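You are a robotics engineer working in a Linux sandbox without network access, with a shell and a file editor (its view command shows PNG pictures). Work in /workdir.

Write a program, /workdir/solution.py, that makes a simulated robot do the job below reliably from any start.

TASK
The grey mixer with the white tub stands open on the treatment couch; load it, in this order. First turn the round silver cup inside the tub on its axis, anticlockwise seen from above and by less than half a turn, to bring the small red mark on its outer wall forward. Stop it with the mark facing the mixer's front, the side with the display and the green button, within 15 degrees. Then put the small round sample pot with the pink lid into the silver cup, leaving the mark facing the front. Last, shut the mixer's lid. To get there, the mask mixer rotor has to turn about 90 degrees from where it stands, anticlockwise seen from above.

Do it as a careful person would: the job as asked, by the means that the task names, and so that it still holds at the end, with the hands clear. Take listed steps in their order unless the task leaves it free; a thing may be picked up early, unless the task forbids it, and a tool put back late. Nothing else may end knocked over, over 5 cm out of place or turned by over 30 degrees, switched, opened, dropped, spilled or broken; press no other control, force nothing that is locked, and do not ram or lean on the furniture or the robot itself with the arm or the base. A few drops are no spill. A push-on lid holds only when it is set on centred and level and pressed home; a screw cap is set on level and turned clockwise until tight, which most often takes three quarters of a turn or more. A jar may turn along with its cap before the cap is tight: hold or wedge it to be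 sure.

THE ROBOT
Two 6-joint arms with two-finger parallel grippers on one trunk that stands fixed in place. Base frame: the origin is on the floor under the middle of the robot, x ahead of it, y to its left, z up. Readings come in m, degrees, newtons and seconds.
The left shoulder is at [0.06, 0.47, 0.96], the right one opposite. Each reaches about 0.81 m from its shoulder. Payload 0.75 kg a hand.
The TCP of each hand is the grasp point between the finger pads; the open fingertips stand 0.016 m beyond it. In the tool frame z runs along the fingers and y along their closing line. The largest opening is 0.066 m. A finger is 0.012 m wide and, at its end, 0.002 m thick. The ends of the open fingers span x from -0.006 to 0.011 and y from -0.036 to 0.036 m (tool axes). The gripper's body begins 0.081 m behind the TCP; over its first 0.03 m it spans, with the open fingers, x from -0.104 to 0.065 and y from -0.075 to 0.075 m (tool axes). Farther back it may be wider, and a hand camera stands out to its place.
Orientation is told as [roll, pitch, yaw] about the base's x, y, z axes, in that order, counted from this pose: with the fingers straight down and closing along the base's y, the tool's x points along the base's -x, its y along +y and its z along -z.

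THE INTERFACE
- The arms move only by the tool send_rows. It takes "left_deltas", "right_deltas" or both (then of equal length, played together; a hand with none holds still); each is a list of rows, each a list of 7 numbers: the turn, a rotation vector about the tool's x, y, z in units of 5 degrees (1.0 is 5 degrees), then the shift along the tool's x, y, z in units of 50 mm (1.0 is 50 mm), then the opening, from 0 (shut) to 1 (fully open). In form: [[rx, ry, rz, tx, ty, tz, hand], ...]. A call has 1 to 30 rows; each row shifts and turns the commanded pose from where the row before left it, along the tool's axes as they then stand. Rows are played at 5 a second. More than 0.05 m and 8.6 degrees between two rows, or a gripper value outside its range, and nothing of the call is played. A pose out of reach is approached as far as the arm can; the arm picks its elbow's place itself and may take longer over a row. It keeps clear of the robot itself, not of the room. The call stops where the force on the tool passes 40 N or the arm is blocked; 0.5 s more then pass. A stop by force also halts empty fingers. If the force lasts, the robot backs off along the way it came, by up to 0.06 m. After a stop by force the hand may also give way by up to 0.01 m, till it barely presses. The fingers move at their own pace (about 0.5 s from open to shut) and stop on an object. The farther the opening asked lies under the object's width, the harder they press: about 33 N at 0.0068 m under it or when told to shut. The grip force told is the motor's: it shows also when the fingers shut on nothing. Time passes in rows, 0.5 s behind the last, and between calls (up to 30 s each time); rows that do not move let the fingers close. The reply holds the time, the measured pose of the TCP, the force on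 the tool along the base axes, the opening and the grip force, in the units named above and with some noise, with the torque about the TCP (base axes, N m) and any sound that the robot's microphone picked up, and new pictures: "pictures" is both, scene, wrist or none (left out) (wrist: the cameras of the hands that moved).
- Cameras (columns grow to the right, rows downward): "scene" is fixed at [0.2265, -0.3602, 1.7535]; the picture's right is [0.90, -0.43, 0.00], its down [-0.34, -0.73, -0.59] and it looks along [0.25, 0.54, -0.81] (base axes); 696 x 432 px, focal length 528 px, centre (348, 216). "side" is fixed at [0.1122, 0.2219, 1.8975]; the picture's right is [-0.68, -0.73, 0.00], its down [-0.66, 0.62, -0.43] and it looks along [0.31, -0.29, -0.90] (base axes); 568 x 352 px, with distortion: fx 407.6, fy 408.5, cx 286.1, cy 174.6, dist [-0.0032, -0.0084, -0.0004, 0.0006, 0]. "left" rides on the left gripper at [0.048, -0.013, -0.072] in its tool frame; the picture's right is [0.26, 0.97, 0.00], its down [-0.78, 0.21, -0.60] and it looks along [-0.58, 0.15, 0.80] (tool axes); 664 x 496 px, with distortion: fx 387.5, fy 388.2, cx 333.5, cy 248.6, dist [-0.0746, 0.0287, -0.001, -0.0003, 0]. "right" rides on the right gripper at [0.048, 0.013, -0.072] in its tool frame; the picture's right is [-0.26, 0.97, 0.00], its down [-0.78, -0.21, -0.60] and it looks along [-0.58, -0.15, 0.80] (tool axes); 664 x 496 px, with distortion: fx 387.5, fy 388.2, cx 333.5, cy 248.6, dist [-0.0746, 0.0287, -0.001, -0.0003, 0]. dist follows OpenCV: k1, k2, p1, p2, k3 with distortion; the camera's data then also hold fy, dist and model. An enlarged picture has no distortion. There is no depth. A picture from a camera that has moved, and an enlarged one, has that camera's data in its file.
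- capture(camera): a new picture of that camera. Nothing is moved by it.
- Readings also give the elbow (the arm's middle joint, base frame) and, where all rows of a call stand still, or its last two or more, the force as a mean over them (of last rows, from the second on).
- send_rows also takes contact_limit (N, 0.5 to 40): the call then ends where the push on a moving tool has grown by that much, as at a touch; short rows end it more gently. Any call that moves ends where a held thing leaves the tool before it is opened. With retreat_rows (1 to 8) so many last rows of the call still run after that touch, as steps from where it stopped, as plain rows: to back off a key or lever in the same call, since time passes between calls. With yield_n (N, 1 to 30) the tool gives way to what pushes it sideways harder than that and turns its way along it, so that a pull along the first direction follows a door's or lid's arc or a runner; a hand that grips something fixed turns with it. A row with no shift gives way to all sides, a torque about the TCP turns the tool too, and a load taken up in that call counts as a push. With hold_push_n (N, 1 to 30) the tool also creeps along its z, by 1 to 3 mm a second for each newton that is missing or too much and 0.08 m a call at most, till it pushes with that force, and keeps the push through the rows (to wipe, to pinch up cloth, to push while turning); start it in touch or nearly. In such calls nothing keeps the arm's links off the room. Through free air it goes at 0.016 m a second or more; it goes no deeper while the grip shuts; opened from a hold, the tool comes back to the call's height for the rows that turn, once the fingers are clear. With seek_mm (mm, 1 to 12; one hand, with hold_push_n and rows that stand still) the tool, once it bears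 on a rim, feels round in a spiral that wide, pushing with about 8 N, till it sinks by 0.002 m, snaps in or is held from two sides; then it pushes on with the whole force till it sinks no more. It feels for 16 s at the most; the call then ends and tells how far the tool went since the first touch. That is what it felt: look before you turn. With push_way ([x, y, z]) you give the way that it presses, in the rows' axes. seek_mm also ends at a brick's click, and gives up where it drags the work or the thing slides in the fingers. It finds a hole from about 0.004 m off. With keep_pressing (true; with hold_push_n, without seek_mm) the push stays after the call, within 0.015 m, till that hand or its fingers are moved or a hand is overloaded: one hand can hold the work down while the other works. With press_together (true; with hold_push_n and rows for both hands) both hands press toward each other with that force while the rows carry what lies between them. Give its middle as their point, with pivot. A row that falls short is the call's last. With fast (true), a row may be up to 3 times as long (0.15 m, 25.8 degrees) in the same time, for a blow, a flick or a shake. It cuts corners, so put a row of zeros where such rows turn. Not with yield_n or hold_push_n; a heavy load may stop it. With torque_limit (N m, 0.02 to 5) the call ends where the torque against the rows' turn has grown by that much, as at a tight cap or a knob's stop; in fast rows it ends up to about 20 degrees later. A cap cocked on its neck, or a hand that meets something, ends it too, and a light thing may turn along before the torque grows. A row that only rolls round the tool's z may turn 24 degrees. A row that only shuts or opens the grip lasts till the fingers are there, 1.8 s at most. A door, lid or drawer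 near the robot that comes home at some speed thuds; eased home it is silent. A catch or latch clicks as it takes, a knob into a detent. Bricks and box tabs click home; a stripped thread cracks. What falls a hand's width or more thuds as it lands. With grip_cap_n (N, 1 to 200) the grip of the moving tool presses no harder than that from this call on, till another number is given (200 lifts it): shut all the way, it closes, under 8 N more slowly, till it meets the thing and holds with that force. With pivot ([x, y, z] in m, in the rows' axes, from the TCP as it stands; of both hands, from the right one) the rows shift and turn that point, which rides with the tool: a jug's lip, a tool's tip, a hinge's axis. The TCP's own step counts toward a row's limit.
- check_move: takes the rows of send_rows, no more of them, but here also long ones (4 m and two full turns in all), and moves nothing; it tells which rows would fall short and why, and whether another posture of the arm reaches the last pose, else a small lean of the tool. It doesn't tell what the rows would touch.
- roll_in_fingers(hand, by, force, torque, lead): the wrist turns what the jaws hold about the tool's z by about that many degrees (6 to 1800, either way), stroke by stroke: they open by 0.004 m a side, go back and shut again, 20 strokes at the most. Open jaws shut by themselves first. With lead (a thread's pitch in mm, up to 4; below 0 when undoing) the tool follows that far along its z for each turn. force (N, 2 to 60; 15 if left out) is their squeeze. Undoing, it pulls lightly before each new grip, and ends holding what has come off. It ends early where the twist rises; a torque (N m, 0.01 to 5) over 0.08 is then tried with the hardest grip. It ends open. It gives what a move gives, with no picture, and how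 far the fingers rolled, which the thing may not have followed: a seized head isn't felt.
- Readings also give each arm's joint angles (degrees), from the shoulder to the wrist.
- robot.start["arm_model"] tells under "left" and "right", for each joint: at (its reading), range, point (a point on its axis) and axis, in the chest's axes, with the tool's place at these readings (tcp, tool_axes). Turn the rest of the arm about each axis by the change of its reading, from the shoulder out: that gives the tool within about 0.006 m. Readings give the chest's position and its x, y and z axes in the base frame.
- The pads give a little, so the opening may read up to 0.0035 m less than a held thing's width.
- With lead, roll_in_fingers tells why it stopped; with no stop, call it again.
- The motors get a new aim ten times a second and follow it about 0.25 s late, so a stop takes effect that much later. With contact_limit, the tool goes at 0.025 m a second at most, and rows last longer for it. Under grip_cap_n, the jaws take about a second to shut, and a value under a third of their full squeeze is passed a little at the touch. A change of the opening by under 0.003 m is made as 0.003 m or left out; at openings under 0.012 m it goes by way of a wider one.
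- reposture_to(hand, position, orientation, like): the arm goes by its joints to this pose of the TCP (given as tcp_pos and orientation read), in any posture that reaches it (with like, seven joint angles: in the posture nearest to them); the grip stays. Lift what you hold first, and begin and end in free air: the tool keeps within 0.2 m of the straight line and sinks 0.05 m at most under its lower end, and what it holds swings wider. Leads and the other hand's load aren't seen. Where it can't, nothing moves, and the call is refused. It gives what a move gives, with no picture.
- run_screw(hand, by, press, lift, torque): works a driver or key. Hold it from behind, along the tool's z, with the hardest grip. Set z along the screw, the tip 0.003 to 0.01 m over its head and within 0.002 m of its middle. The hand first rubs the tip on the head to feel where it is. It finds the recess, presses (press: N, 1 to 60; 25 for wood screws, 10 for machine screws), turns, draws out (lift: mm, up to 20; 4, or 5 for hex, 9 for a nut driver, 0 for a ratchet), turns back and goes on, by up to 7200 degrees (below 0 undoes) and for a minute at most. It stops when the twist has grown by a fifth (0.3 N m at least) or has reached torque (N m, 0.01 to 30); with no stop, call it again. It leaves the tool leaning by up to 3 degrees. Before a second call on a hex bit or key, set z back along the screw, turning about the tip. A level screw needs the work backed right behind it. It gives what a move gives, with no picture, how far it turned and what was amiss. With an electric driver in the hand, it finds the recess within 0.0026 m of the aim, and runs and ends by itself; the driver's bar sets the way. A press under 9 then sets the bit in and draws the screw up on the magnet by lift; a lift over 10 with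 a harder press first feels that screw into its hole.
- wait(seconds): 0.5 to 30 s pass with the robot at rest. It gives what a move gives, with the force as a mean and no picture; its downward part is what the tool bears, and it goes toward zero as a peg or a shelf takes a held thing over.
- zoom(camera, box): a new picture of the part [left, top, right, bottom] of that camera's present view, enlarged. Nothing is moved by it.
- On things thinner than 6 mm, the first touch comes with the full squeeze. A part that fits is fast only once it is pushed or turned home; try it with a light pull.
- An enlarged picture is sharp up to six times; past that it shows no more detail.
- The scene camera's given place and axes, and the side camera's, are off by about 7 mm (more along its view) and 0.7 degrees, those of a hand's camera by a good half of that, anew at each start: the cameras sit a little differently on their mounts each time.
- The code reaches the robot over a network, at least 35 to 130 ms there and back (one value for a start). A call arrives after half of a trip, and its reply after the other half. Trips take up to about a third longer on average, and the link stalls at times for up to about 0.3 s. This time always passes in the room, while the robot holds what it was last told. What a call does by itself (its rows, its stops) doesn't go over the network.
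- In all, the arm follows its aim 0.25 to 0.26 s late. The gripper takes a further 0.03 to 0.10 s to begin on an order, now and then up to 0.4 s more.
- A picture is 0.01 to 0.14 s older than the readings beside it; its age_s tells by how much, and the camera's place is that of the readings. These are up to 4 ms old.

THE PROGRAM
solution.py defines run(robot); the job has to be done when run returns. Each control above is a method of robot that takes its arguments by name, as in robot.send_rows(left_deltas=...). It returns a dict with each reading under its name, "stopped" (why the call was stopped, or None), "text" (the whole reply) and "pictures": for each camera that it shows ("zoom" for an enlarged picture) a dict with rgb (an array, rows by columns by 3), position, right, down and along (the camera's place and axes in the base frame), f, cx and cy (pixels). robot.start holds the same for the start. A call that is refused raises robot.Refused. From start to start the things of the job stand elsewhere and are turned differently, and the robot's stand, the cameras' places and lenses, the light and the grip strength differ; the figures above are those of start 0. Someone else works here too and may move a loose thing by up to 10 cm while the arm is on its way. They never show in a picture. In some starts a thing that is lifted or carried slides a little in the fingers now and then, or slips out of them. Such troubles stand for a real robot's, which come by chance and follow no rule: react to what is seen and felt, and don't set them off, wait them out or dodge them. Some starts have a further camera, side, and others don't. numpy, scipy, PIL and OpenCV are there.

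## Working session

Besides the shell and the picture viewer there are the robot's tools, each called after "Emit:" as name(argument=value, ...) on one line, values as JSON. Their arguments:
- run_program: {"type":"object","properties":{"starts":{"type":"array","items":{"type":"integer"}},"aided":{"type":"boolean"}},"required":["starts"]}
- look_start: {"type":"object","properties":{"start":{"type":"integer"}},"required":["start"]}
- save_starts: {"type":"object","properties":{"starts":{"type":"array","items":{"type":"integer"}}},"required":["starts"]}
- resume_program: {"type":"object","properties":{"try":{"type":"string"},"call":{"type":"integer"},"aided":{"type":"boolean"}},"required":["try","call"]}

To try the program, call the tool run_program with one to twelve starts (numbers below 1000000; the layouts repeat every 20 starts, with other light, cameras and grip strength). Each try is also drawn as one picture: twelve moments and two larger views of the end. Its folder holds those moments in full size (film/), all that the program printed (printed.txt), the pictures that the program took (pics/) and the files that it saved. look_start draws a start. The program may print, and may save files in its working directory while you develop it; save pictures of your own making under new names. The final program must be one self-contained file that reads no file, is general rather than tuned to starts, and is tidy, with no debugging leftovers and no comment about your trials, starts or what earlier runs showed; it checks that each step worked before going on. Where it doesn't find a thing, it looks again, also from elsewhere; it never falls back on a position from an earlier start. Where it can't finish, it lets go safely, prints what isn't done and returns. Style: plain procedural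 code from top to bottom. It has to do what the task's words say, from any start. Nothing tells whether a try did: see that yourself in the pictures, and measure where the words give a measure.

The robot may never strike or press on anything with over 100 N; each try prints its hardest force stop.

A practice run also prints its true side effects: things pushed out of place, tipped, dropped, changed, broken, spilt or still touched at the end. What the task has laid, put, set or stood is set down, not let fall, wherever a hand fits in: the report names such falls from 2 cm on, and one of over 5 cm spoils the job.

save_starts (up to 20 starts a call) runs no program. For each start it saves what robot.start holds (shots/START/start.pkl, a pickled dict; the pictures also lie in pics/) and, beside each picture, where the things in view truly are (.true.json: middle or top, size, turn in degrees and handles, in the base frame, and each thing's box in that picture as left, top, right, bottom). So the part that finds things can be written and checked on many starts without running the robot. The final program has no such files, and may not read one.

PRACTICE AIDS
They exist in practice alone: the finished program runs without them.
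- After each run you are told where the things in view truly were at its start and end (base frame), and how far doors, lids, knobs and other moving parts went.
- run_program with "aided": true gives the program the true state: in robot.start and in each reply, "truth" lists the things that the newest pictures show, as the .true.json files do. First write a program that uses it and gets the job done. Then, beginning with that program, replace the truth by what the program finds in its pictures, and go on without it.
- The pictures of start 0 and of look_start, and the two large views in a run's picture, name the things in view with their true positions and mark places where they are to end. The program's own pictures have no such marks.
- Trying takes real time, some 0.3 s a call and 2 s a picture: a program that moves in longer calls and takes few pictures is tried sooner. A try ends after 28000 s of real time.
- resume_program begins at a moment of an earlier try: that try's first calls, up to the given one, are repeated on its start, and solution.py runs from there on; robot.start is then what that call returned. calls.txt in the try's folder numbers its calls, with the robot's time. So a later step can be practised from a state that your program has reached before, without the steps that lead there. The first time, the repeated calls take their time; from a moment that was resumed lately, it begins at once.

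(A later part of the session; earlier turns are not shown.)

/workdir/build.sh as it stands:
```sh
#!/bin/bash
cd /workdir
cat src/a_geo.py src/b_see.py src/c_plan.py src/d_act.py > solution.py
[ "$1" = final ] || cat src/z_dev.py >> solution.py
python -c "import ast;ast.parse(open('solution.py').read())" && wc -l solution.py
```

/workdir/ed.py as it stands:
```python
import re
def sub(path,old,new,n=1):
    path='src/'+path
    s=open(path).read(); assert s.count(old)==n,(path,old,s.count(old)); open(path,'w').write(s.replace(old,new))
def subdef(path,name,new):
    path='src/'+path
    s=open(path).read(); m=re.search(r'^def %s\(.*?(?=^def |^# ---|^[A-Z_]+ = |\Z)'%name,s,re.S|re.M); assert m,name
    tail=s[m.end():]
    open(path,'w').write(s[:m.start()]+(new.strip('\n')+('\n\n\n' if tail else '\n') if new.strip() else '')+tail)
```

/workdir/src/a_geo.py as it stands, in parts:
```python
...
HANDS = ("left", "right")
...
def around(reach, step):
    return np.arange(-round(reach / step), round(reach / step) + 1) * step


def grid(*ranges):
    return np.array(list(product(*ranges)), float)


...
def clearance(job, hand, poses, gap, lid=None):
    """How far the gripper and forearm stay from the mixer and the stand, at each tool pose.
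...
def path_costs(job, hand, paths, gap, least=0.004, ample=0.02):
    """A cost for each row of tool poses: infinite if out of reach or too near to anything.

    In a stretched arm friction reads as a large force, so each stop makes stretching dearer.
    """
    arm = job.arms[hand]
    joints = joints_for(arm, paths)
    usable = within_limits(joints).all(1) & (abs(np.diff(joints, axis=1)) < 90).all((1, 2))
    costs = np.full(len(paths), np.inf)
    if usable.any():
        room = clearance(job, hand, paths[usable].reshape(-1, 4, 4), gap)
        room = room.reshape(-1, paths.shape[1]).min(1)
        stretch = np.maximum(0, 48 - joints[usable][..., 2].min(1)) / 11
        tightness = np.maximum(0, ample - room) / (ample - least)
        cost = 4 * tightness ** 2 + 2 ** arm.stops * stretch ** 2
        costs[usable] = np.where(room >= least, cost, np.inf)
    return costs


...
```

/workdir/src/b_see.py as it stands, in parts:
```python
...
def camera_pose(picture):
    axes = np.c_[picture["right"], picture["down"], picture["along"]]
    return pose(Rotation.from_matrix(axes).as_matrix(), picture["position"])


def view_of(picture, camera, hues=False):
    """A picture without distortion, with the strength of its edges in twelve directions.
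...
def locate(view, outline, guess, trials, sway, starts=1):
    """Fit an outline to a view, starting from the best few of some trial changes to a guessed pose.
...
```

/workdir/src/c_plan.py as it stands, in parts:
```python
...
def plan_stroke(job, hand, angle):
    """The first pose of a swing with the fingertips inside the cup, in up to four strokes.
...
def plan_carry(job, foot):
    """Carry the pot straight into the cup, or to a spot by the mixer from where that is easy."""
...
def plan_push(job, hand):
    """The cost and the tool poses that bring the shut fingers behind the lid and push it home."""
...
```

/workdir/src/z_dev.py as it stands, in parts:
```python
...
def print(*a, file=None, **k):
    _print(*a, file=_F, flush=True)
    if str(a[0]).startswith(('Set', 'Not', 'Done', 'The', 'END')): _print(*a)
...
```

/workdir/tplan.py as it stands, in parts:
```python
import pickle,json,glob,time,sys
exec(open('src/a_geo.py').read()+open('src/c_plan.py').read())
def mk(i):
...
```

```bash
cd /workdir && cat > e12.py <<'E'
from ed import *
sub('a_geo.py','''        room = clearance(job, hand, paths[usable].reshape(-1, 4, 4), gap)
        room = room.reshape(-1, paths.shape[1]).min(1)
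''','''        batches = np.array_split(paths[usable], usable.sum() // 20 + 1)
        room = [clearance(job, hand, batch.reshape(-1, 4, 4), gap) for batch in batches]
        room = np.concatenate(room).reshape(-1, paths.shape[1]).min(1)
''')
E
python e12.py && ./build.sh && cat tplan.py | head -30; cat > t_mem.py <<'E'
from tplan import *
import resource
def pk(tag): print(tag,'%.0f MB'%(resource.getrusage(resource.RUSAGE_SELF).ru_maxrss/1024),'%.1f s'%time.process_time())
for i in (2,10):
    s,job,foot=mk(i); pk('load')
    [plan_stroke(job,h,90) for h in HANDS]; pk('stroke')
    plan_carry(job,foot); pk('carry')
    [plan_push(job,h) for h in HANDS]; pk('push')
    p=s['pictures']['scene']; v=view_of(p,camera_pose(p))
    locate(v,partial(mixer_outline,lid=85),job.mixer,grid([-4, 4], around(0.15, 0.01), around(0.15, 0.01), [0]),(0.7, 20, 0.3, 0.007)); pk('locate')
E
OMP_NUM_THREADS=1 python t_mem.py; sed -n '/#35 /,/Setback/p' runs/022_start210/full.txt | cut -c1-200
```

```text
1319 solution.py
import pickle,json,glob,time,sys
exec(open('src/a_geo.py').read()+open('src/c_plan.py').read())
def mk(i):
    s=pickle.load(open(f'shots/{i}/start.pkl','rb'));T={}
    for f in glob.glob(f'shots/{i}/pics/*.true.json'):
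        for t in json.load(open(f))['things']: T[t['name']]=t
    c=T['mask mixer rotor']['pivot']
    job=SimpleNamespace(mixer=pose(turn('z',T['mask mixer rotor cup']['yaw']-90),[c[0],c[1],0]),lid=85,pot_carried=False,arms={})
    for h in HANDS:
        aim=pose(Rotation.from_euler('xyz',s[h+'_orientation'],degrees=True).as_matrix()@FINGERS_DOWN,s[h+'_tcp_pos']);p=s['pictures'][h]
        job.arms[h]=SimpleNamespace(shoulder=np.array([.06,.47 if h=='left' else -.47,.96]),read=aim,stops=0,twist=np.eye(3),offset=np.zeros(3),mount=inv(aim)@pose(np.c_[p['right'],p['down'],p['along']],p['position']))
    foot=np.array(T['sample pot of cream']['centre']);foot[2]=COUCH_Z
    return s,job,foot
def desc(job,h,P,gap):
    L=inv(job.mixer)@P;q=joints_for(job.arms[h],P)
    return 'lean%3.0f@%4.0f hd%4.0f cl%3.0f b%3.0f r%4.0f z%.3f'%(np.degrees(np.arccos(np.clip(-L[2,2],-1,1))),np.degrees(np.arctan2(-L[1,2],-L[0,2]))%360,np.degrees(np.arctan2(-L[1,0],-L[0,0]))%360,1000*clearance(job,h,P[None],gap)[0],q[2],q[5],P[2,3])
if __name__=='__main__':
  for i in map(int,sys.argv[1:]):
    s,job,foot=mk(i);t=time.time()
    if i==0:
        for h in HANDS: q=joints_for(job.arms[h],job.arms[h].read);print(np.round(q,1),s[h+'_joint angles'],abs(links_for(job.arms[h],q)[2]-job.arms[h].read).max())
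    st={h:plan_stroke(job,h,95) for h in HANDS};h=min(st,key=lambda h:st[h].cost)
    pu={g:plan_push(job,g) for g in HANDS};g=min(pu,key=lambda h:pu[h][0])
    print(i,'turn',h[0],'%.1f'%st[h].cost,st[h].count,desc(job,h,st[h].first,.06),'| lid',g[0],[round(float(pu[k][0]),1) for k in HANDS],desc(job,g,pu[g][1][2],None)[:30])
    for k in range(3):
        p=plan_carry(job,foot)
        print('     ',p.hand[0],'%.1f'%p.cost,desc(job,p.hand,p.take,PICK_GAP)[:-7],'->',desc(job,p.hand,p.put,SLIM_GAP),None if p.spot is None else np.round(apply(inv(job.mixer),p.spot)[:2],3),'%.1fs'%(time.time()-t))
        if p.spot is None: break
        foot=p.spot
load 84 MB 0.3 s
stroke 100 MB 2.0 s
carry 100 MB 4.6 s
push 114 MB 5.2 s
POT #35 [0.2682, 0.3839, 0.7433] [0.267, 0.376, 0.749] 0 ['38/0.79p']
      #36 t79.8 l n4 [0.2655, 0.3887, 0.7721] F [4.5, -0.3, 3.3] g 0.056 0.0 q [4, 8, 0, 157, 79, 19, 42] R 269.3 L 85.0 P [0.267, 0.376, 0.749]  
      #37 t80.6 l n1 [0.2652, 0.3887, 0.7719] F [3.1, -0.4, 4.1] g 0.056 0.1 q [4, 8, 0, 157, 79, 19, 42] R 269.3 L 85.0 P [0.267, 0.376, 0.749]  
      #38 t81.4 l n1 [0.2646, 0.3889, 0.772] F [4.0, -0.1, 4.3] g 0.056 0.1 q [4, 8, 0, 157, 79, 19, 42] R 269.3 L 85.0 P [0.267, 0.376, 0.749]  
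      #39 t82.2 l n1 [0.2644, 0.3889, 0.7719] F [2.7, -0.6, 3.8] g 0.056 0.1 q [4, 8, 0, 157, 79, 19, 42] R 269.3 L 85.0 P [0.267, 0.376, 0.749]  
Setback (put the sample pot into the cup): the left hand does not get to its goalTraceback (most recent call last):
  File "/workdir/t_mem.py", line 9, in <module>
    p=s['pictures']['scene']; v=view_of(p,camera_pose(p))
                                ^^^^^^^
NameError: name 'view_of' is not defined
```

```bash
cd /workdir && sed -n '/POT #72 /,/POT #93/p' runs/022_start208/full.txt | cut -c1-170; sed -n '/POT #68 /,/POT #88/p' runs/022_start211/full.txt | cut -c1-170;  sed -n '/POT #56 /,/POT #74/p' runs/022_start210/full.txt | cut -c1-170
```

```text
POT #72 [0.3603, 0.0709, 0.7428] [0.358, 0.061, 0.749] 0 ['40/0.84p']
      #73 t143.8 r n4 [0.3518, 0.067, 0.7632] F [-12.5, -23.4, 5.1] g 0.0554 0.1 q [60, 58, 0, 52, 3, 56, 168] R 271.7 L 84.8 P [0.358, 0.061, 0.749]  
      #74 t144.8 r n2 [0.3522, 0.0637, 0.7588] F [15.6, 27.8, -8.3] g 0.0554 0.1 q [60, 58, 0, 54, 3, 54, 167] R 271.7 L 84.8 P [0.358, 0.061, 0.749]  
      #75 t145.8 r n2 [0.3532, 0.0638, 0.7632] F [1.3, 1.7, -8.0] g 0.0554 0.1 q [60, 57, 0, 54, 4, 55, 167] R 271.7 L 84.8 P [0.358, 0.061, 0.749]  
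      #76 t148.6 r n4 [0.3545, 0.0645, 0.768] F [9.1, 15.9, -0.6] g 0.0296 12.8 q [60, 57, 0, 54, 4, 55, 167] R 271.7 L 84.8 P [0.359, 0.061, 0.75]  
      #77 t149.8 r n3 [0.3528, 0.0623, 0.7952] F [3.3, 5.7, -8.7] g 0.0296 12.8 q [60, 54, 0, 54, 4, 58, 167] R 271.7 L 84.8 P [0.358, 0.059, 0.777]  
      #78 t151.6 r n6 [0.3498, 0.0494, 0.8558] F [14.4, 25.4, -3.9] g 0.0296 12.9 q [59, 46, 0, 58, 4, 62, 167] R 271.7 L 84.8 P [0.355, 0.046, 0.838]  
      #79 t158.5 r n30 [0.3932, -0.0618, 0.951] F [-13.8, -16.2, -5.1] g 0.0296 13.0 q [51, 31, 0, 64, 0, 77, 0] R 271.7 L 84.8 P [0.397, -0.069, 0.934]  
      #80 t161.7 r n13 [0.4282, -0.095, 0.9363] F [-17.0, -18.0, -5.4] g 0.0296 12.8 q [46, 33, 0, 64, -2, 78, -92] R 271.7 L 84.8 P [0.433, -0.103, 0.92]  
      #81 t162.5 r n1 [0.4261, -0.0916, 0.935] F [-15.1, -18.9, -5.0] g 0.0296 13.7 q [47, 34, 0, 63, -2, 79, -92] R 271.7 L 84.8 P [0.43, -0.099, 0.919]  
   align #82 right near n49 s0.81 off [-2.1, 2.7, -0.0] tw [-2.2, 1.1, 1.1] jump [-7.7, -0.0, -1.6] lid 85 M [0.4358, -0.0914] [0.44, -0.1, 0.8] 84.8
      #83 t164.7 r n6 [0.4368, -0.091, 0.8863] F [1.1, 1.0, 5.2] g 0.0296 13.0 q [46, 38, 0, 65, -4, 73, -90] R 271.7 L 84.8 P [0.441, -0.099, 0.87]  
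   align #84 right near n47 s0.95 off [-1.8, 2.6, -0.5] tw [-2.3, 1.1, 1.6] jump [0.3, -0.1, -0.5] lid 85 M [0.4358, -0.0914] [0.44, -0.1, 0.8] 84.8
      #85 t166.4 r n3 [0.4388, -0.0931, 0.8549] F [2.8, 3.1, 5.6] g 0.0296 12.8 q [46, 40, 0, 67, -4, 69, -89] R 271.7 L 84.8 P [0.443, -0.102, 0.839]  
      #86 t168.2 r n6 [0.4398, -0.0907, 0.8284] F [3.3, 5.0, 10.9] g 0.0296 12.9 q [46, 43, 0, 68, -4, 65, -89] R 280.2 L 84.8 P [0.444, -0.099, 0.813]  
      #87 t170.0 r n4 [0.4395, -0.0909, 0.8272] F [2.6, 4.2, 13.7] g 0.0364 0.0 q [46, 43, 0, 68, -4, 65, -88] R 279.5 L 84.8 P [0.444, -0.099, 0.812]  
      #88 t171.8 r n6 [0.4346, -0.0953, 0.8442] F [11.0, 11.0, -6.6] g 0.0376 0.1 q [46, 41, 0, 69, -4, 68, -89] R 279.5 L 84.8 P [0.443, -0.101, 0.812]  
      #89 t173.0 r n3 [0.4352, -0.0966, 0.8552] F [7.3, 8.4, -5.8] g 0.0376 0.0 q [46, 40, 0, 68, -4, 69, -89] R 279.5 L 84.8 P [0.443, -0.101, 0.812]  
      #90 t174.8 r n6 [0.4276, -0.0921, 0.9374] F [-0.8, -0.8, -8.9] g 0.0376 0.1 q [47, 34, 0, 61, -4, 80, -89] R 279.5 L 84.8 P [0.443, -0.101, 0.812]  
      #91 t177.5 r n9 [0.3492, -0.062, 1.0474] F [5.8, 19.6, 0.0] g 0.0656 0.0 q [72, 29, 0, 65, -51, 93, -86] R 279.5 L 84.8 P [0.443, -0.101, 0.812]  
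   align #92 right far n155 s0.77 off [3.6, 3.1, 2.3] tw [-3.3, 0.8, -1.1] jump [5.5, 0.5, 2.7] lid 85 M [0.4358, -0.0914] [0.44, -0.1, 0.8] 84.8
POT #93 [0.4389, -0.092, 0.7991] [0.443, -0.101, 0.812] 0 ['45/0.94p']
POT #68 [0.3613, 0.0587, 0.7452] [0.362, 0.057, 0.749] 0 ['41/0.85p']
      #69 t137.5 r n4 [0.3586, 0.0473, 0.7638] F [-3.8, -6.7, 4.6] g 0.0559 0.1 q [58, 58, 0, 52, 4, 60, 168] R 270.8 L 85.0 P [0.362, 0.057, 0.749]  
      #70 t138.3 r n1 [0.3593, 0.0473, 0.7597] F [-14.7, -22.1, 4.0] g 0.0559 0.1 q [58, 59, 0, 51, 4, 61, 168] R 270.8 L 85.0 P [0.362, 0.057, 0.749]  
      #71 t139.2 r n2 [0.3623, 0.0477, 0.7617] F [3.7, 4.6, -5.9] g 0.0559 0.1 q [58, 59, 0, 50, 3, 61, 168] R 270.8 L 85.0 P [0.362, 0.057, 0.749]  
      #72 t140.2 r n2 [0.3624, 0.049, 0.7632] F [-1.9, -3.3, -6.6] g 0.0559 0.0 q [58, 59, 0, 50, 3, 61, 168] R 270.8 L 85.0 P [0.362, 0.057, 0.749]  
      #73 t143.0 r n4 [0.3634, 0.0496, 0.7647] F [8.8, 13.8, 0.3] g 0.0296 13.5 q [58, 59, 0, 50, 4, 61, 168] R 270.8 L 85.0 P [0.362, 0.057, 0.75]  
      #74 t144.5 r n4 [0.3638, 0.0509, 0.7948] F [5.9, 9.1, -8.3] g 0.0296 12.8 q [58, 56, 0, 49, 4, 65, 168] R 270.8 L 85.0 P [0.363, 0.058, 0.781]  
      #75 t146.1 r n5 [0.364, 0.0377, 0.855] F [10.4, 17.6, -4.6] g 0.0296 13.0 q [58, 49, 0, 52, 3, 69, 168] R 270.8 L 85.0 P [0.364, 0.045, 0.841]  
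      #76 t153.1 r n30 [0.4037, -0.0713, 0.9433] F [-5.3, -6.4, 0.2] g 0.0296 12.8 q [49, 35, 0, 60, -1, 83, -3] R 270.8 L 85.0 P [0.404, -0.068, 0.928]  
      #77 t156.5 r n14 [0.436, -0.108, 0.929] F [-3.1, -2.6, 1.2] g 0.0296 12.9 q [45, 36, 0, 60, -3, 83, -103] R 270.8 L 85.0 P [0.438, -0.106, 0.914]  
   align #78 right near n62 s0.86 off [-1.5, -0.5, -0.4] tw [-1.0, -1.9, 0.3] jump [0.8, -5.9, -5.3] lid 85 M [0.4389, -0.1049] [0.44, -0.1, 0.8] 85.0
      #79 t158.3 r n4 [0.4376, -0.1058, 0.8847] F [1.9, 1.8, 5.7] g 0.0296 12.6 q [45, 38, 0, 65, -3, 76, -103] R 270.8 L 85.0 P [0.439, -0.103, 0.87]  
   align #80 right near n45 s0.94 off [-2.3, -0.3, -0.6] tw [-1.1, -2.4, -0.1] jump [-0.8, 0.2, -0.2] lid 85 M [0.4389, -0.1049] [0.44, -0.1, 0.8] 85.0
      #81 t160.0 r n3 [0.4386, -0.1043, 0.8548] F [3.4, 2.9, 5.1] g 0.0296 12.5 q [44, 40, 0, 67, -2, 71, -103] R 270.8 L 85.0 P [0.44, -0.102, 0.84]  
      #82 t162.0 r n7 [0.4412, -0.1042, 0.829] F [2.0, 3.4, 9.7] g 0.0296 12.8 q [44, 42, 0, 69, -2, 67, -103] R 280.7 L 85.0 P [0.443, -0.101, 0.814]  
      #83 t164.4 r n4 [0.4412, -0.104, 0.829] F [4.3, 4.6, 0.7] g 0.0376 0.0 q [44, 42, 0, 69, -2, 67, -103] R 281.4 L 85.0 P [0.443, -0.103, 0.812]  
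      #84 t166.1 r n6 [0.4395, -0.107, 0.8485] F [-1.4, -1.5, -7.9] g 0.0376 0.1 q [44, 41, 0, 68, -2, 71, -104] R 281.4 L 85.0 P [0.443, -0.103, 0.812]  
     reach miss [-1.5, -2.5, -8.1] 8.6
      #85 t167.9 r n6 [0.4375, -0.1016, 0.9367] F [2.0, 2.2, -7.0] g 0.0376 0.1 q [45, 36, 0, 58, -2, 84, -104] R 281.4 L 85.0 P [0.443, -0.103, 0.812]  
      #86 t170.1 r n8 [0.3578, -0.0718, 1.0429] F [9.3, 21.4, 1.3] g 0.0657 0.1 q [70, 28, 0, 65, -48, 92, -91] R 281.4 L 85.0 P [0.443, -0.103, 0.812]  
   align #87 right far n152 s0.77 off [-1.8, 5.0, 4.5] tw [-0.0, -2.3, 0.3] jump [0.5, 5.4, 5.1] lid 85 M [0.4389, -0.1049] [0.44, -0.1, 0.8] 85.0
POT #88 [0.4421, -0.1074, 0.7997] [0.443, -0.103, 0.812] 0 ['45/0.93p']
POT #56 [0.2668, 0.3819, 0.7415] [0.267, 0.376, 0.749] 0 ['34/0.71p']
      #57 t120.1 l n4 [0.2669, 0.3876, 0.7619] F [-2.8, -0.3, 6.5] g 0.056 0.0 q [2, 13, 0, 153, 67, 23, 34] R 269.3 L 85.0 P [0.267, 0.376, 0.749]  
      #58 t123.0 l n4 [0.2675, 0.3877, 0.7615] F [-4.3, -0.1, 4.9] g 0.0294 12.7 q [2, 13, 0, 153, 67, 23, 33] R 269.3 L 85.0 P [0.27, 0.376, 0.75]  
      #59 t124.6 l n5 [0.2678, 0.3895, 0.7908] F [-0.1, -0.5, -10.6] g 0.0294 12.9 q [2, 4, 0, 153, 52, 27, 50] R 269.3 L 85.0 P [0.269, 0.379, 0.778]  
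      #60 t126.4 l n6 [0.2611, 0.4115, 0.8485] F [-2.3, -2.0, -12.1] g 0.0294 12.7 q [-4, -11, 0, 151, 33, 43, 65] R 269.3 L 85.0 P [0.261, 0.403, 0.835]  
      #61 t133.7 l n30 [0.2626, 0.3284, 1.0078] F [-7.9, 6.5, -5.9] g 0.0294 12.6 q [31, -27, 0, 127, 4, 69, -30] R 269.3 L 85.0 P [0.265, 0.33, 0.992]  
      #62 t139.1 l n24 [0.3262, 0.2833, 0.9429] F [1.0, -2.7, 8.0] g 0.0294 13.1 q [38, -11, 0, 127, -7, 48, -150] R 269.3 L 85.0 P [0.332, 0.286, 0.928]  
      #63 t139.9 l n1 [0.3265, 0.2781, 0.9339] F [2.4, 0.1, 6.9] g 0.0294 13.1 q [39, -9, 0, 127, -8, 46, -149] R 269.3 L 85.0 P [0.332, 0.281, 0.919]  
   align #64 left near n69 s0.87 off [-2.2, 0.3, -1.1] tw [1.2, 0.9, -1.0] jump [-2.2, 0.3, -3.1] lid 85 M [0.343, 0.2719] [0.347, 0.276, 0.8] 85.0
      #65 t141.7 l n4 [0.3415, 0.2729, 0.8902] F [1.5, -2.7, 5.9] g 0.0294 12.9 q [38, -1, 0, 128, -9, 38, -148] R 269.3 L 85.0 P [0.347, 0.275, 0.875]  
   align #66 left near n53 s0.94 off [-1.9, -0.2, -1.2] tw [1.3, 1.3, -1.5] jump [0.3, -0.4, -0.1] lid 85 M [0.343, 0.2719] [0.347, 0.276, 0.8] 85.0
      #67 t143.4 l n3 [0.3485, 0.2723, 0.86] F [2.7, -2.0, 6.5] g 0.0294 13.1 q [37, 3, 0, 129, -11, 32, -146] R 269.3 L 85.0 P [0.355, 0.275, 0.845]  
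      #68 t145.3 l n6 [0.3483, 0.2705, 0.8287] F [2.0, -2.3, 12.4] g 0.0296 13.0 q [38, 8, 0, 131, -14, 26, -142] R 266.3 L 85.0 P [0.354, 0.273, 0.814]  
      #69 t147.1 l n4 [0.3489, 0.2713, 0.8284] F [1.8, 0.1, 9.5] g 0.0373 0.0 q [38, 8, 0, 131, -14, 25, -142] R 266.5 L 85.0 P [0.354, 0.273, 0.812]  
      #70 t149.1 l n7 [0.3425, 0.2737, 0.8549] F [-1.6, 2.0, -10.6] g 0.0374 0.0 q [38, 3, 0, 130, -11, 32, -146] R 262.8 L 85.0 P [0.354, 0.272, 0.812]  
     reach miss [-4.0, 2.0, -5.4] 7.0
      #71 t150.9 l n6 [0.3236, 0.2796, 0.9378] F [0.6, 0.6, -11.1] g 0.0374 0.1 q [39, -10, 0, 127, -8, 47, -148] R 262.8 L 85.0 P [0.354, 0.272, 0.812]  
      #72 t153.6 l n10 [0.2606, 0.2463, 1.0415] F [5.9, -10.3, 4.0] g 0.0654 0.0 q [68, -30, 0, 132, -41, 54, -158] R 262.8 L 85.0 P [0.354, 0.272, 0.812]  
   align #73 left far n150 s0.78 off [3.7, 1.9, -0.3] tw [2.1, -0.4, -0.1] jump [5.7, 2.1, 0.9] lid 85 M [0.343, 0.2719] [0.347, 0.276, 0.8] 85.0
POT #74 [0.3525, 0.2694, 0.7983] [0.354, 0.272, 0.812] 0 ['45/0.93p']
```

```bash
cd /workdir && cat > t_jump.py <<'E'
import glob,re,numpy as np
n=0
for f in sorted(glob.glob('runs/0*/full.txt')):
    last=None;seen=False
    for l in open(f):
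        m=re.match(r'\s+#(\d+) t\S+ (\w) n\d+ \[(.*?)\] F .* g (\S+) (\S+) q .* P \[(.*?)\]',l)
        if not m: continue
        seen=True
        tcp=np.array(eval(m[3]));P=np.array(eval(m[6]));g=float(m[4])
        if last is not None and np.linalg.norm(P-last[0])>.008:
            d=np.linalg.norm(P-tcp);d0=np.linalg.norm(last[0]-last[1])
            if d>.035 or abs(d-d0)>.006: print(f[5:-9],m[1],last[0],P,'dist to tcp %.3f -> %.3f'%(d0,d),'g',g)
        last=(P,tcp)
    n+=seen
print(n)
E
python t_jump.py; grep -l 'slipped\|left the tool\|leaves' runs/*/full.txt
```

```text
010_start13 100 [ 0.447 -0.056  0.819] [ 0.452 -0.061  0.812] dist to tcp 0.015 -> 0.026 g 0.0375
010_start4 48 [0.459 0.116 0.749] [0.45  0.06  0.749] dist to tcp 0.101 -> 0.073 g 0.0562
010_start4 49 [0.45  0.06  0.749] [0.448 0.048 0.749] dist to tcp 0.073 -> 0.083 g 0.0562
010_start7 75 [0.35  0.037 0.749] [0.425 0.008 0.749] dist to tcp 0.080 -> 0.126 g 0.0554
011_start12 117 [ 0.495 -0.061  0.822] [ 0.494 -0.062  0.812] dist to tcp 0.021 -> 0.031 g 0.0375
011_start14 42 [0.48  0.13  0.749] [0.48  0.072 0.749] dist to tcp 0.097 -> 0.076 g 0.0559
011_start14 43 [0.48  0.072 0.749] [0.479 0.045 0.749] dist to tcp 0.076 -> 0.099 g 0.0559
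011_start5 100 [ 0.493 -0.061  0.825] [ 0.494 -0.063  0.812] dist to tcp 0.010 -> 0.022 g 0.0374
014_start1001 66 [0.375 0.126 0.749] [0.366 0.18  0.749] dist to tcp 0.097 -> 0.065 g 0.0558
014_start1005 59 [0.475 0.09  0.749] [0.526 0.073 0.749] dist to tcp 0.094 -> 0.066 g 0.0559
014_start1005 123 [ 0.492 -0.059  0.822] [ 0.486 -0.06   0.815] dist to tcp 0.015 -> 0.023 g 0.0375
014_start15 42 [0.498 0.156 0.749] [0.466 0.203 0.749] dist to tcp 0.097 -> 0.076 g 0.0562
014_start15 43 [0.466 0.203 0.749] [0.445 0.234 0.749] dist to tcp 0.076 -> 0.104 g 0.0562
014_start16 40 [0.497 0.047 0.749] [0.488 0.102 0.749] dist to tcp 0.098 -> 0.065 g 0.056
014_start17 80 [ 0.446 -0.062  0.824] [ 0.444 -0.059  0.812] dist to tcp 0.016 -> 0.025 g 0.0376
014_start18 66 [0.505 0.114 0.749] [0.448 0.089 0.749] dist to tcp 0.091 -> 0.084 g 0.0559
014_start8 40 [0.469 0.127 0.749] [0.419 0.094 0.75 ] dist to tcp 0.097 -> 0.075 g 0.0561
014_start8 42 [0.419 0.094 0.75 ] [0.386 0.073 0.749] dist to tcp 0.075 -> 0.243 g 0.066
020_start117 78 [ 0.446 -0.061  0.82 ] [ 0.444 -0.059  0.812] dist to tcp 0.015 -> 0.022 g 0.0374
020_start125 128 [ 0.495 -0.06   0.824] [ 0.496 -0.062  0.812] dist to tcp 0.014 -> 0.024 g 0.0376
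020_start129 100 [ 0.53  -0.036  0.825] [ 0.515 -0.043  0.812] dist to tcp 0.014 -> 0.023 g 0.0375
020_start141 46 [0.375 0.126 0.749] [0.362 0.204 0.749] dist to tcp 0.095 -> 0.096 g 0.056
021_start132 231 [ 0.495 -0.063  0.82 ] [ 0.495 -0.066  0.812] dist to tcp 0.021 -> 0.030 g 0.0376
021_start145 67 [ 0.494 -0.06   0.827] [ 0.497 -0.059  0.812] dist to tcp 0.011 -> 0.024 g 0.0374
021_start169 60 [0.424 0.057 0.749] [0.396 0.106 0.749] dist to tcp 0.096 -> 0.077 g 0.0557
021_start169 94 [ 0.527 -0.033  0.824] [ 0.526 -0.04   0.812] dist to tcp 0.015 -> 0.021 g 0.0375
022_start205 47 [0.475 0.09  0.749] [0.55  0.114 0.749] dist to tcp 0.095 -> 0.084 g 0.0561
022_start205 72 [ 0.494 -0.06   0.82 ] [ 0.5   -0.063  0.812] dist to tcp 0.016 -> 0.026 g 0.0376
022_start206 47 [0.412 0.104 0.749] [0.408 0.163 0.749] dist to tcp 0.097 -> 0.068 g 0.056
022_start206 48 [0.408 0.163 0.749] [0.408 0.171 0.749] dist to tcp 0.068 -> 0.070 g 0.056
022_start211 48 [0.358 0.039 0.832] [0.387 0.082 0.855] dist to tcp 0.020 -> 0.011 g 0.0296
48
```

```bash
cd /workdir && cp -r src src_v022 && ./build.sh final && awk 'length>100' solution.py; python - <<'E'
import ast,re,collections
s=open('solution.py').read(); t=ast.parse(s)
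names=collections.Counter(n.id for n in ast.walk(t) if isinstance(n,ast.Name) and isinstance(n.ctx,ast.Load))
defs=[n.name for n in t.body if isinstance(n,(ast.FunctionDef,ast.ClassDef))]+[x.id for n in t.body if isinstance(n,ast.Assign) for x in ast.walk(n.targets[0]) if isinstance(x,ast.Name)]+[(a.asname or a.name) for n in t.body if isinstance(n,(ast.Import,ast.ImportFrom)) for a in n.names]
print('unused',[d for d in defs if not names[d]])
for f in t.body:
    if isinstance(f,ast.FunctionDef):
        st={n.id for n in ast.walk(f) if isinstance(n,ast.Name) and isinstance(n.ctx,ast.Store)}|{a.arg for a in f.args.args}
        ld={n.id for n in ast.walk(f) if isinstance(n,ast.Name) and isinstance(n.ctx,ast.Load)}
        if st-ld-{'_'}: print(f.name,st-ld-{'_'})
E
grep -n 'open(\|truth\|print(\|imwrite\|pickle' solution.py; grep -n -i 'trial\|start [0-9]\|earlier' solution.py | grep '"""\|#' ; sed -n '/^def path_costs/,/^def backed_off/p;/^def find_mark/,/^def find_pot/p' solution.py
```

```text
1221 solution.py
unused ['run']
1181:            print(f"The {hand} hand could not be cleared: {trouble}")
1195:            print(f"Setback ({name}): {trouble}")
1220:        print(f"Stopped: {trouble}")
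1221:    print("Not done: " + "; ".join(name for name, _ in steps) if steps else "Done.")
463:    """Fit an outline to a view, starting from the best few of some trial changes to a guessed pose.
def path_costs(job, hand, paths, gap, least=0.004, ample=0.02):
    """A cost for each row of tool poses: infinite if out of reach or too near to anything.

    In a stretched arm friction reads as a large force, so each stop makes stretching dearer.
    """
    arm = job.arms[hand]
    joints = joints_for(arm, paths)
    usable = within_limits(joints).all(1) & (abs(np.diff(joints, axis=1)) < 90).all((1, 2))
    costs = np.full(len(paths), np.inf)
    if usable.any():
        batches = np.array_split(paths[usable], usable.sum() // 20 + 1)
        room = [clearance(job, hand, batch.reshape(-1, 4, 4), gap) for batch in batches]
        room = np.concatenate(room).reshape(-1, paths.shape[1]).min(1)
        stretch = np.maximum(0, 48 - joints[usable][..., 2].min(1)) / 11
        tightness = np.maximum(0, ample - room) / (ample - least)
        cost = 4 * tightness ** 2 + 2 ** arm.stops * stretch ** 2
        costs[usable] = np.where(room >= least, cost, np.inf)
    return costs


def backed_off(poses, distance):
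def find_mark(job):
    """The mark's azimuth, looked for from several sides. A surprise has to be seen twice."""
    hand = nearer_first(job, [0, 0, CUP_Z])[0]
    for azimuth in (job.mark + 20 * np.sign(135 - job.mark), 135, 180, 90, 225, 45, 280):
        look_into_tub(job, hand, azimuth)
        mark = mark_in(hand_view(job, hand, apply(job.mixer, [0, 0, CUP_Z])), job.mixer)
        if mark is not None:
            expected, job.mark = job.mark, mark
            if abs(wrap(mark - expected)) < 35:
                return mark
    raise Setback("the red mark is not to be seen")


def find_pot(job):
```

Emit:
run_program(starts=[220,221,222,223,224,225,226,227,228,229])

```text
start 220: the program ran to its end; ended at 220 s after 110 calls; force stops 0; side effects: none; picture: runs/023_start220/film.png
truly, at the start (base frame, m): mask mixer rotor middle [0.44, -0.1, 0.813], turned to 180.0 degrees (shut 0.0, open 360.0); sample pot of cream middle [0.486, 0.178, 0.749], turned 166.0 degrees; mask mixer rotor cup top [0.44, -0.1, 0.802], turned 90.0 degrees; mask mixer lid middle [0.518, -0.1, 0.98], turned to 85.0 degrees (shut 0.0, open 100.0); mask mixer start button middle [0.314, -0.148, 0.785], slid to -0.0 (shut 0.0, open 0.003); mask mixer middle [0.412, -0.1, 0.815], turned -90.0 degrees
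truly, at the end (base frame, m): mask mixer rotor middle [0.44, -0.1, 0.813], turned to 269.4 degrees (shut 0.0, open 360.0); sample pot of cream middle [0.448, -0.106, 0.812], turned 115.0 degrees; mask mixer rotor cup top [0.44, -0.1, 0.802], turned 179.0 degrees; mask mixer lid middle [0.438, -0.1, 0.898], turned to -0.0 degrees (shut 0.0, open 100.0)
truly, parts that move: mask mixer rotor turns from 0 (shut) to 360 (open) degrees: 180 at the start, 180 to 271.1 on the way, 269.4 at the end; mask mixer lid turns from 0 (shut) to 100 (open) degrees: 85 at the start, -0 to 85 on the way, -0 at the end; mask mixer start button slides from 0 (shut) to 3 (open) mm: -0 at the start, -0 to -0 on the way, -0 at the end
Done.

start 221: the program ran to its end; ended at 167 s after 88 calls; force stops 0; side effects: none; picture: runs/023_start221/film.png
truly, at the start (base frame, m): mask mixer rotor middle [0.453, 0.028, 0.813], turned to 180.0 degrees (shut 0.0, open 360.0); sample pot of cream middle [0.375, 0.126, 0.749], turned 17.0 degrees; mask mixer rotor cup top [0.453, 0.028, 0.802], turned 135.0 degrees; mask mixer lid middle [0.508, 0.083, 0.98], turned to 85.0 degrees (shut 0.0, open 100.0)
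truly, at the end (base frame, m): mask mixer rotor middle [0.453, 0.028, 0.813], turned to 271.4 degrees (shut 0.0, open 360.0); sample pot of cream middle [0.459, 0.025, 0.812], turned 34.0 degrees; mask mixer rotor cup top [0.453, 0.028, 0.802], turned -134.0 degrees; mask mixer lid middle [0.451, 0.027, 0.898], turned to -0.0 degrees (shut 0.0, open 100.0)
truly, parts that move: mask mixer rotor turns from 0 (shut) to 360 (open) degrees: 180 at the start, 179.9 to 271.5 on the way, 271.4 at the end; mask mixer lid turns from 0 (shut) to 100 (open) degrees: 85 at the start, -0 to 85 on the way, -0 at the end; mask mixer start button slides from 0 (shut) to 3 (open) mm: -0 at the start, -0 to -0 on the way, -0 at the end
Done.

start 222: the program ran to its end; ended at 176 s after 80 calls; force stops 0; side effects: none; picture: runs/023_start222/film.png
truly, at the start (base frame, m): mask mixer rotor middle [0.39, -0.15, 0.813], turned to 180.0 degrees (shut 0.0, open 360.0); sample pot of cream middle [0.387, 0.066, 0.749], turned 32.0 degrees; mask mixer rotor cup top [0.39, -0.15, 0.802], turned 90.0 degrees; mask mixer lid middle [0.468, -0.15, 0.98], turned to 85.0 degrees (shut 0.0, open 100.0); mask mixer start button middle [0.264, -0.198, 0.785], slid to -0.0 (shut 0.0, open 0.003); mask mixer middle [0.362, -0.15, 0.815], turned -90.0 degrees
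truly, at the end (base frame, m): mask mixer rotor middle [0.39, -0.15, 0.813], turned to 276.0 degrees (shut 0.0, open 360.0); sample pot of cream middle [0.396, -0.151, 0.812], turned -30.0 degrees; mask mixer rotor cup top [0.39, -0.15, 0.802], turned -174.0 degrees; mask mixer lid middle [0.388, -0.15, 0.898], turned to -0.0 degrees (shut 0.0, open 100.0)
truly, parts that move: mask mixer rotor turns from 0 (shut) to 360 (open) degrees: 180 at the start, 180 to 277.5 on the way, 276 at the end; mask mixer lid turns from 0 (shut) to 100 (open) degrees: 85 at the start, -0 to 85 on the way, -0 at the end; mask mixer start button slides from 0 (shut) to 3 (open) mm: -0 at the start, -0 to -0 on the way, -0 at the end
Done.

start 223: the program ran to its end; ended at 235 s after 114 calls; force stops 0; side effects: none; picture: runs/023_start223/film.png
truly, at the start (base frame, m): mask mixer rotor middle [0.44, -0.15, 0.813], turned to 180.0 degrees (shut 0.0, open 360.0); sample pot of cream middle [0.356, 0.058, 0.749], turned -121.0 degrees; mask mixer rotor cup top [0.44, -0.15, 0.802], turned 90.0 degrees; mask mixer lid middle [0.518, -0.15, 0.98], turned to 85.0 degrees (shut 0.0, open 100.0); mask mixer start button middle [0.314, -0.198, 0.785], slid to -0.0 (shut 0.0, open 0.003); mask mixer middle [0.413, -0.15, 0.815], turned -90.0 degrees
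truly, at the end (base frame, m): mask mixer rotor middle [0.44, -0.15, 0.813], turned to 263.9 degrees (shut 0.0, open 360.0); sample pot of cream middle [0.442, -0.157, 0.812], turned 161.0 degrees; mask mixer rotor cup top [0.44, -0.15, 0.802], turned 174.0 degrees; mask mixer lid middle [0.438, -0.15, 0.898], turned to -0.0 degrees (shut 0.0, open 100.0)
truly, parts that move: mask mixer rotor turns from 0 (shut) to 360 (open) degrees: 180 at the start, 177.4 to 267.6 on the way, 263.9 at the end; mask mixer lid turns from 0 (shut) to 100 (open) degrees: 85 at the start, -0 to 85 on the way, -0 at the end; mask mixer start button slides from 0 (shut) to 3 (open) mm: -0 at the start, -0 to -0 on the way, -0 at the end
Done.

start 224: the program ran to its end; ended at 220 s after 116 calls; force stops 0; side effects: none; picture: runs/023_start224/film.png
truly, at the start (base frame, m): mask mixer rotor middle [0.44, -0.15, 0.813], turned to 180.0 degrees (shut 0.0, open 360.0); sample pot of cream middle [0.459, 0.116, 0.749], turned -57.0 degrees; mask mixer rotor cup top [0.44, -0.15, 0.802], turned 90.0 degrees; mask mixer lid middle [0.518, -0.15, 0.98], turned to 85.0 degrees (shut 0.0, open 100.0); mask mixer start button middle [0.314, -0.198, 0.785], slid to -0.0 (shut 0.0, open 0.003); mask mixer middle [0.413, -0.15, 0.815], turned -90.0 degrees
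truly, at the end (base frame, m): mask mixer rotor middle [0.44, -0.15, 0.813], turned to 271.8 degrees (shut 0.0, open 360.0); sample pot of cream middle [0.446, -0.153, 0.812], turned 23.0 degrees; mask mixer rotor cup top [0.44, -0.15, 0.802], turned -178.0 degrees; mask mixer lid middle [0.438, -0.15, 0.898], turned to -0.0 degrees (shut 0.0, open 100.0)
truly, parts that move: mask mixer rotor turns from 0 (shut) to 360 (open) degrees: 180 at the start, 179.8 to 271.9 on the way, 271.8 at the end; mask mixer lid turns from 0 (shut) to 100 (open) degrees: 85 at the start, -0 to 85 on the way, -0 at the end; mask mixer start button slides from 0 (shut) to 3 (open) mm: -0 at the start, -0 to -0 on the way, -0 at the end
Done.

start 225: the program ran to its end; ended at 178 s after 87 calls; force stops 0; side effects: none; picture: runs/023_start225/film.png
truly, at the start (base frame, m): mask mixer rotor middle [0.49, -0.05, 0.813], turned to 180.0 degrees (shut 0.0, open 360.0); sample pot of cream middle [0.475, 0.09, 0.749], turned 26.0 degrees; mask mixer rotor cup top [0.49, -0.05, 0.802], turned 90.0 degrees; mask mixer lid middle [0.568, -0.05, 0.98], turned to 85.0 degrees (shut 0.0, open 100.0)
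truly, at the end (base frame, m): mask mixer rotor middle [0.49, -0.05, 0.813], turned to 272.5 degrees (shut 0.0, open 360.0); sample pot of cream middle [0.49, -0.063, 0.812], turned 65.0 degrees; mask mixer rotor cup top [0.49, -0.05, 0.802], turned -178.0 degrees; mask mixer lid middle [0.488, -0.05, 0.898], turned to -0.0 degrees (shut 0.0, open 100.0)
truly, parts that move: mask mixer rotor turns from 0 (shut) to 360 (open) degrees: 180 at the start, 180 to 272.5 on the way, 272.5 at the end; mask mixer lid turns from 0 (shut) to 100 (open) degrees: 85 at the start, -0 to 85 on the way, -0 at the end; mask mixer start button slides from 0 (shut) to 3 (open) mm: -0 at the start, -0 to -0 on the way, -0 at the end
Done.

start 226: the program ran to its end; ended at 187 s after 93 calls; force stops 0; side effects: none; picture: runs/023_start226/film.png
truly, at the start (base frame, m): mask mixer rotor middle [0.44, -0.1, 0.813], turned to 180.0 degrees (shut 0.0, open 360.0); sample pot of cream middle [0.412, 0.104, 0.749], turned -5.0 degrees; mask mixer rotor cup top [0.44, -0.1, 0.802], turned 90.0 degrees; mask mixer lid middle [0.518, -0.1, 0.98], turned to 85.0 degrees (shut 0.0, open 100.0); mask mixer start button middle [0.314, -0.148, 0.785], slid to -0.0 (shut 0.0, open 0.003); mask mixer middle [0.412, -0.1, 0.815], turned -90.0 degrees
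truly, at the end (base frame, m): mask mixer rotor middle [0.44, -0.1, 0.813], turned to 270.1 degrees (shut 0.0, open 360.0); sample pot of cream middle [0.446, -0.102, 0.812], turned -90.0 degrees; mask mixer rotor cup top [0.44, -0.1, 0.802], turned -180.0 degrees; mask mixer lid middle [0.438, -0.1, 0.898], turned to -0.0 degrees (shut 0.0, open 100.0)
truly, parts that move: mask mixer rotor turns from 0 (shut) to 360 (open) degrees: 180 at the start, 180 to 271.6 on the way, 270.1 at the end; mask mixer lid turns from 0 (shut) to 100 (open) degrees: 85 at the start, -0 to 85 on the way, -0 at the end; mask mixer start button slides from 0 (shut) to 3 (open) mm: -0 at the start, -0 to -0 on the way, -0 at the end
Done.

start 227: the program ran to its end; ended at 285 s after 140 calls; force stops 0; side effects: none; picture: runs/023_start227/film.png
truly, at the start (base frame, m): mask mixer rotor middle [0.39, -0.15, 0.813], turned to 180.0 degrees (shut 0.0, open 360.0); sample pot of cream middle [0.409, 0.12, 0.749], turned -76.0 degrees; mask mixer rotor cup top [0.39, -0.15, 0.802], turned 90.0 degrees; mask mixer lid middle [0.468, -0.15, 0.98], turned to 85.0 degrees (shut 0.0, open 100.0); mask mixer start button middle [0.264, -0.198, 0.785], slid to -0.0 (shut 0.0, open 0.003); mask mixer middle [0.363, -0.15, 0.815], turned -90.0 degrees
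truly, at the end (base frame, m): mask mixer rotor middle [0.39, -0.15, 0.813], turned to 275.0 degrees (shut 0.0, open 360.0); sample pot of cream middle [0.392, -0.152, 0.812], turned 134.0 degrees; mask mixer rotor cup top [0.39, -0.15, 0.802], turned -175.0 degrees; mask mixer lid middle [0.388, -0.15, 0.898], turned to -0.0 degrees (shut 0.0, open 100.0)
truly, parts that move: mask mixer rotor turns from 0 (shut) to 360 (open) degrees: 180 at the start, 180 to 275 on the way, 275 at the end; mask mixer lid turns from 0 (shut) to 100 (open) degrees: 85 at the start, -0 to 85 on the way, -0 at the end; mask mixer start button slides from 0 (shut) to 3 (open) mm: -0 at the start, -0 to -0 on the way, -0 at the end
Done.

start 228: the program ran to its end; ended at 216 s after 102 calls; force stops 0; side effects: none; picture: runs/023_start228/film.png
truly, at the start (base frame, m): mask mixer rotor middle [0.44, -0.1, 0.813], turned to 180.0 degrees (shut 0.0, open 360.0); sample pot of cream middle [0.469, 0.127, 0.749], turned 109.0 degrees; mask mixer rotor cup top [0.44, -0.1, 0.802], turned 90.0 degrees; mask mixer lid middle [0.518, -0.1, 0.98], turned to 85.0 degrees (shut 0.0, open 100.0); mask mixer start button middle [0.314, -0.148, 0.785], slid to -0.0 (shut 0.0, open 0.003); mask mixer middle [0.412, -0.1, 0.815], turned -90.0 degrees
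truly, at the end (base frame, m): mask mixer rotor middle [0.44, -0.1, 0.813], turned to 273.1 degrees (shut 0.0, open 360.0); sample pot of cream middle [0.445, -0.101, 0.812], turned 58.0 degrees; mask mixer rotor cup top [0.44, -0.1, 0.802], turned -177.0 degrees; mask mixer lid middle [0.438, -0.1, 0.898], turned to -0.0 degrees (shut 0.0, open 100.0)
truly, parts that move: mask mixer rotor turns from 0 (shut) to 360 (open) degrees: 180 at the start, 180 to 273.1 on the way, 273.1 at the end; mask mixer lid turns from 0 (shut) to 100 (open) degrees: 85 at the start, -0 to 85 on the way, -0 at the end; mask mixer start button slides from 0 (shut) to 3 (open) mm: -0 at the start, -0 to -0 on the way, -0 at the end
Done.

start 229: the program ran to its end; ended at 234 s after 113 calls; force stops 0; side effects: none; picture: runs/023_start229/film.png
truly, at the start (base frame, m): mask mixer rotor middle [0.523, -0.042, 0.813], turned to 180.0 degrees (shut 0.0, open 360.0); sample pot of cream middle [0.424, 0.057, 0.749], turned -85.0 degrees; mask mixer rotor cup top [0.523, -0.042, 0.802], turned 135.0 degrees; mask mixer lid middle [0.579, 0.013, 0.98], turned to 85.0 degrees (shut 0.0, open 100.0)
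truly, at the end (base frame, m): mask mixer rotor middle [0.523, -0.042, 0.813], turned to 270.6 degrees (shut 0.0, open 360.0); sample pot of cream middle [0.524, -0.038, 0.812], turned -37.0 degrees; mask mixer rotor cup top [0.523, -0.042, 0.802], turned -134.0 degrees; mask mixer lid middle [0.522, -0.044, 0.898], turned to -0.0 degrees (shut 0.0, open 100.0)
truly, parts that move: mask mixer rotor turns from 0 (shut) to 360 (open) degrees: 180 at the start, 180 to 270.6 on the way, 270.6 at the end; mask mixer lid turns from 0 (shut) to 100 (open) degrees: 85 at the start, -0 to 85 on the way, -0 at the end; mask mixer start button slides from 0 (shut) to 3 (open) mm: -0 at the start, -0 to -0 on the way, -0 at the end
Done.
```

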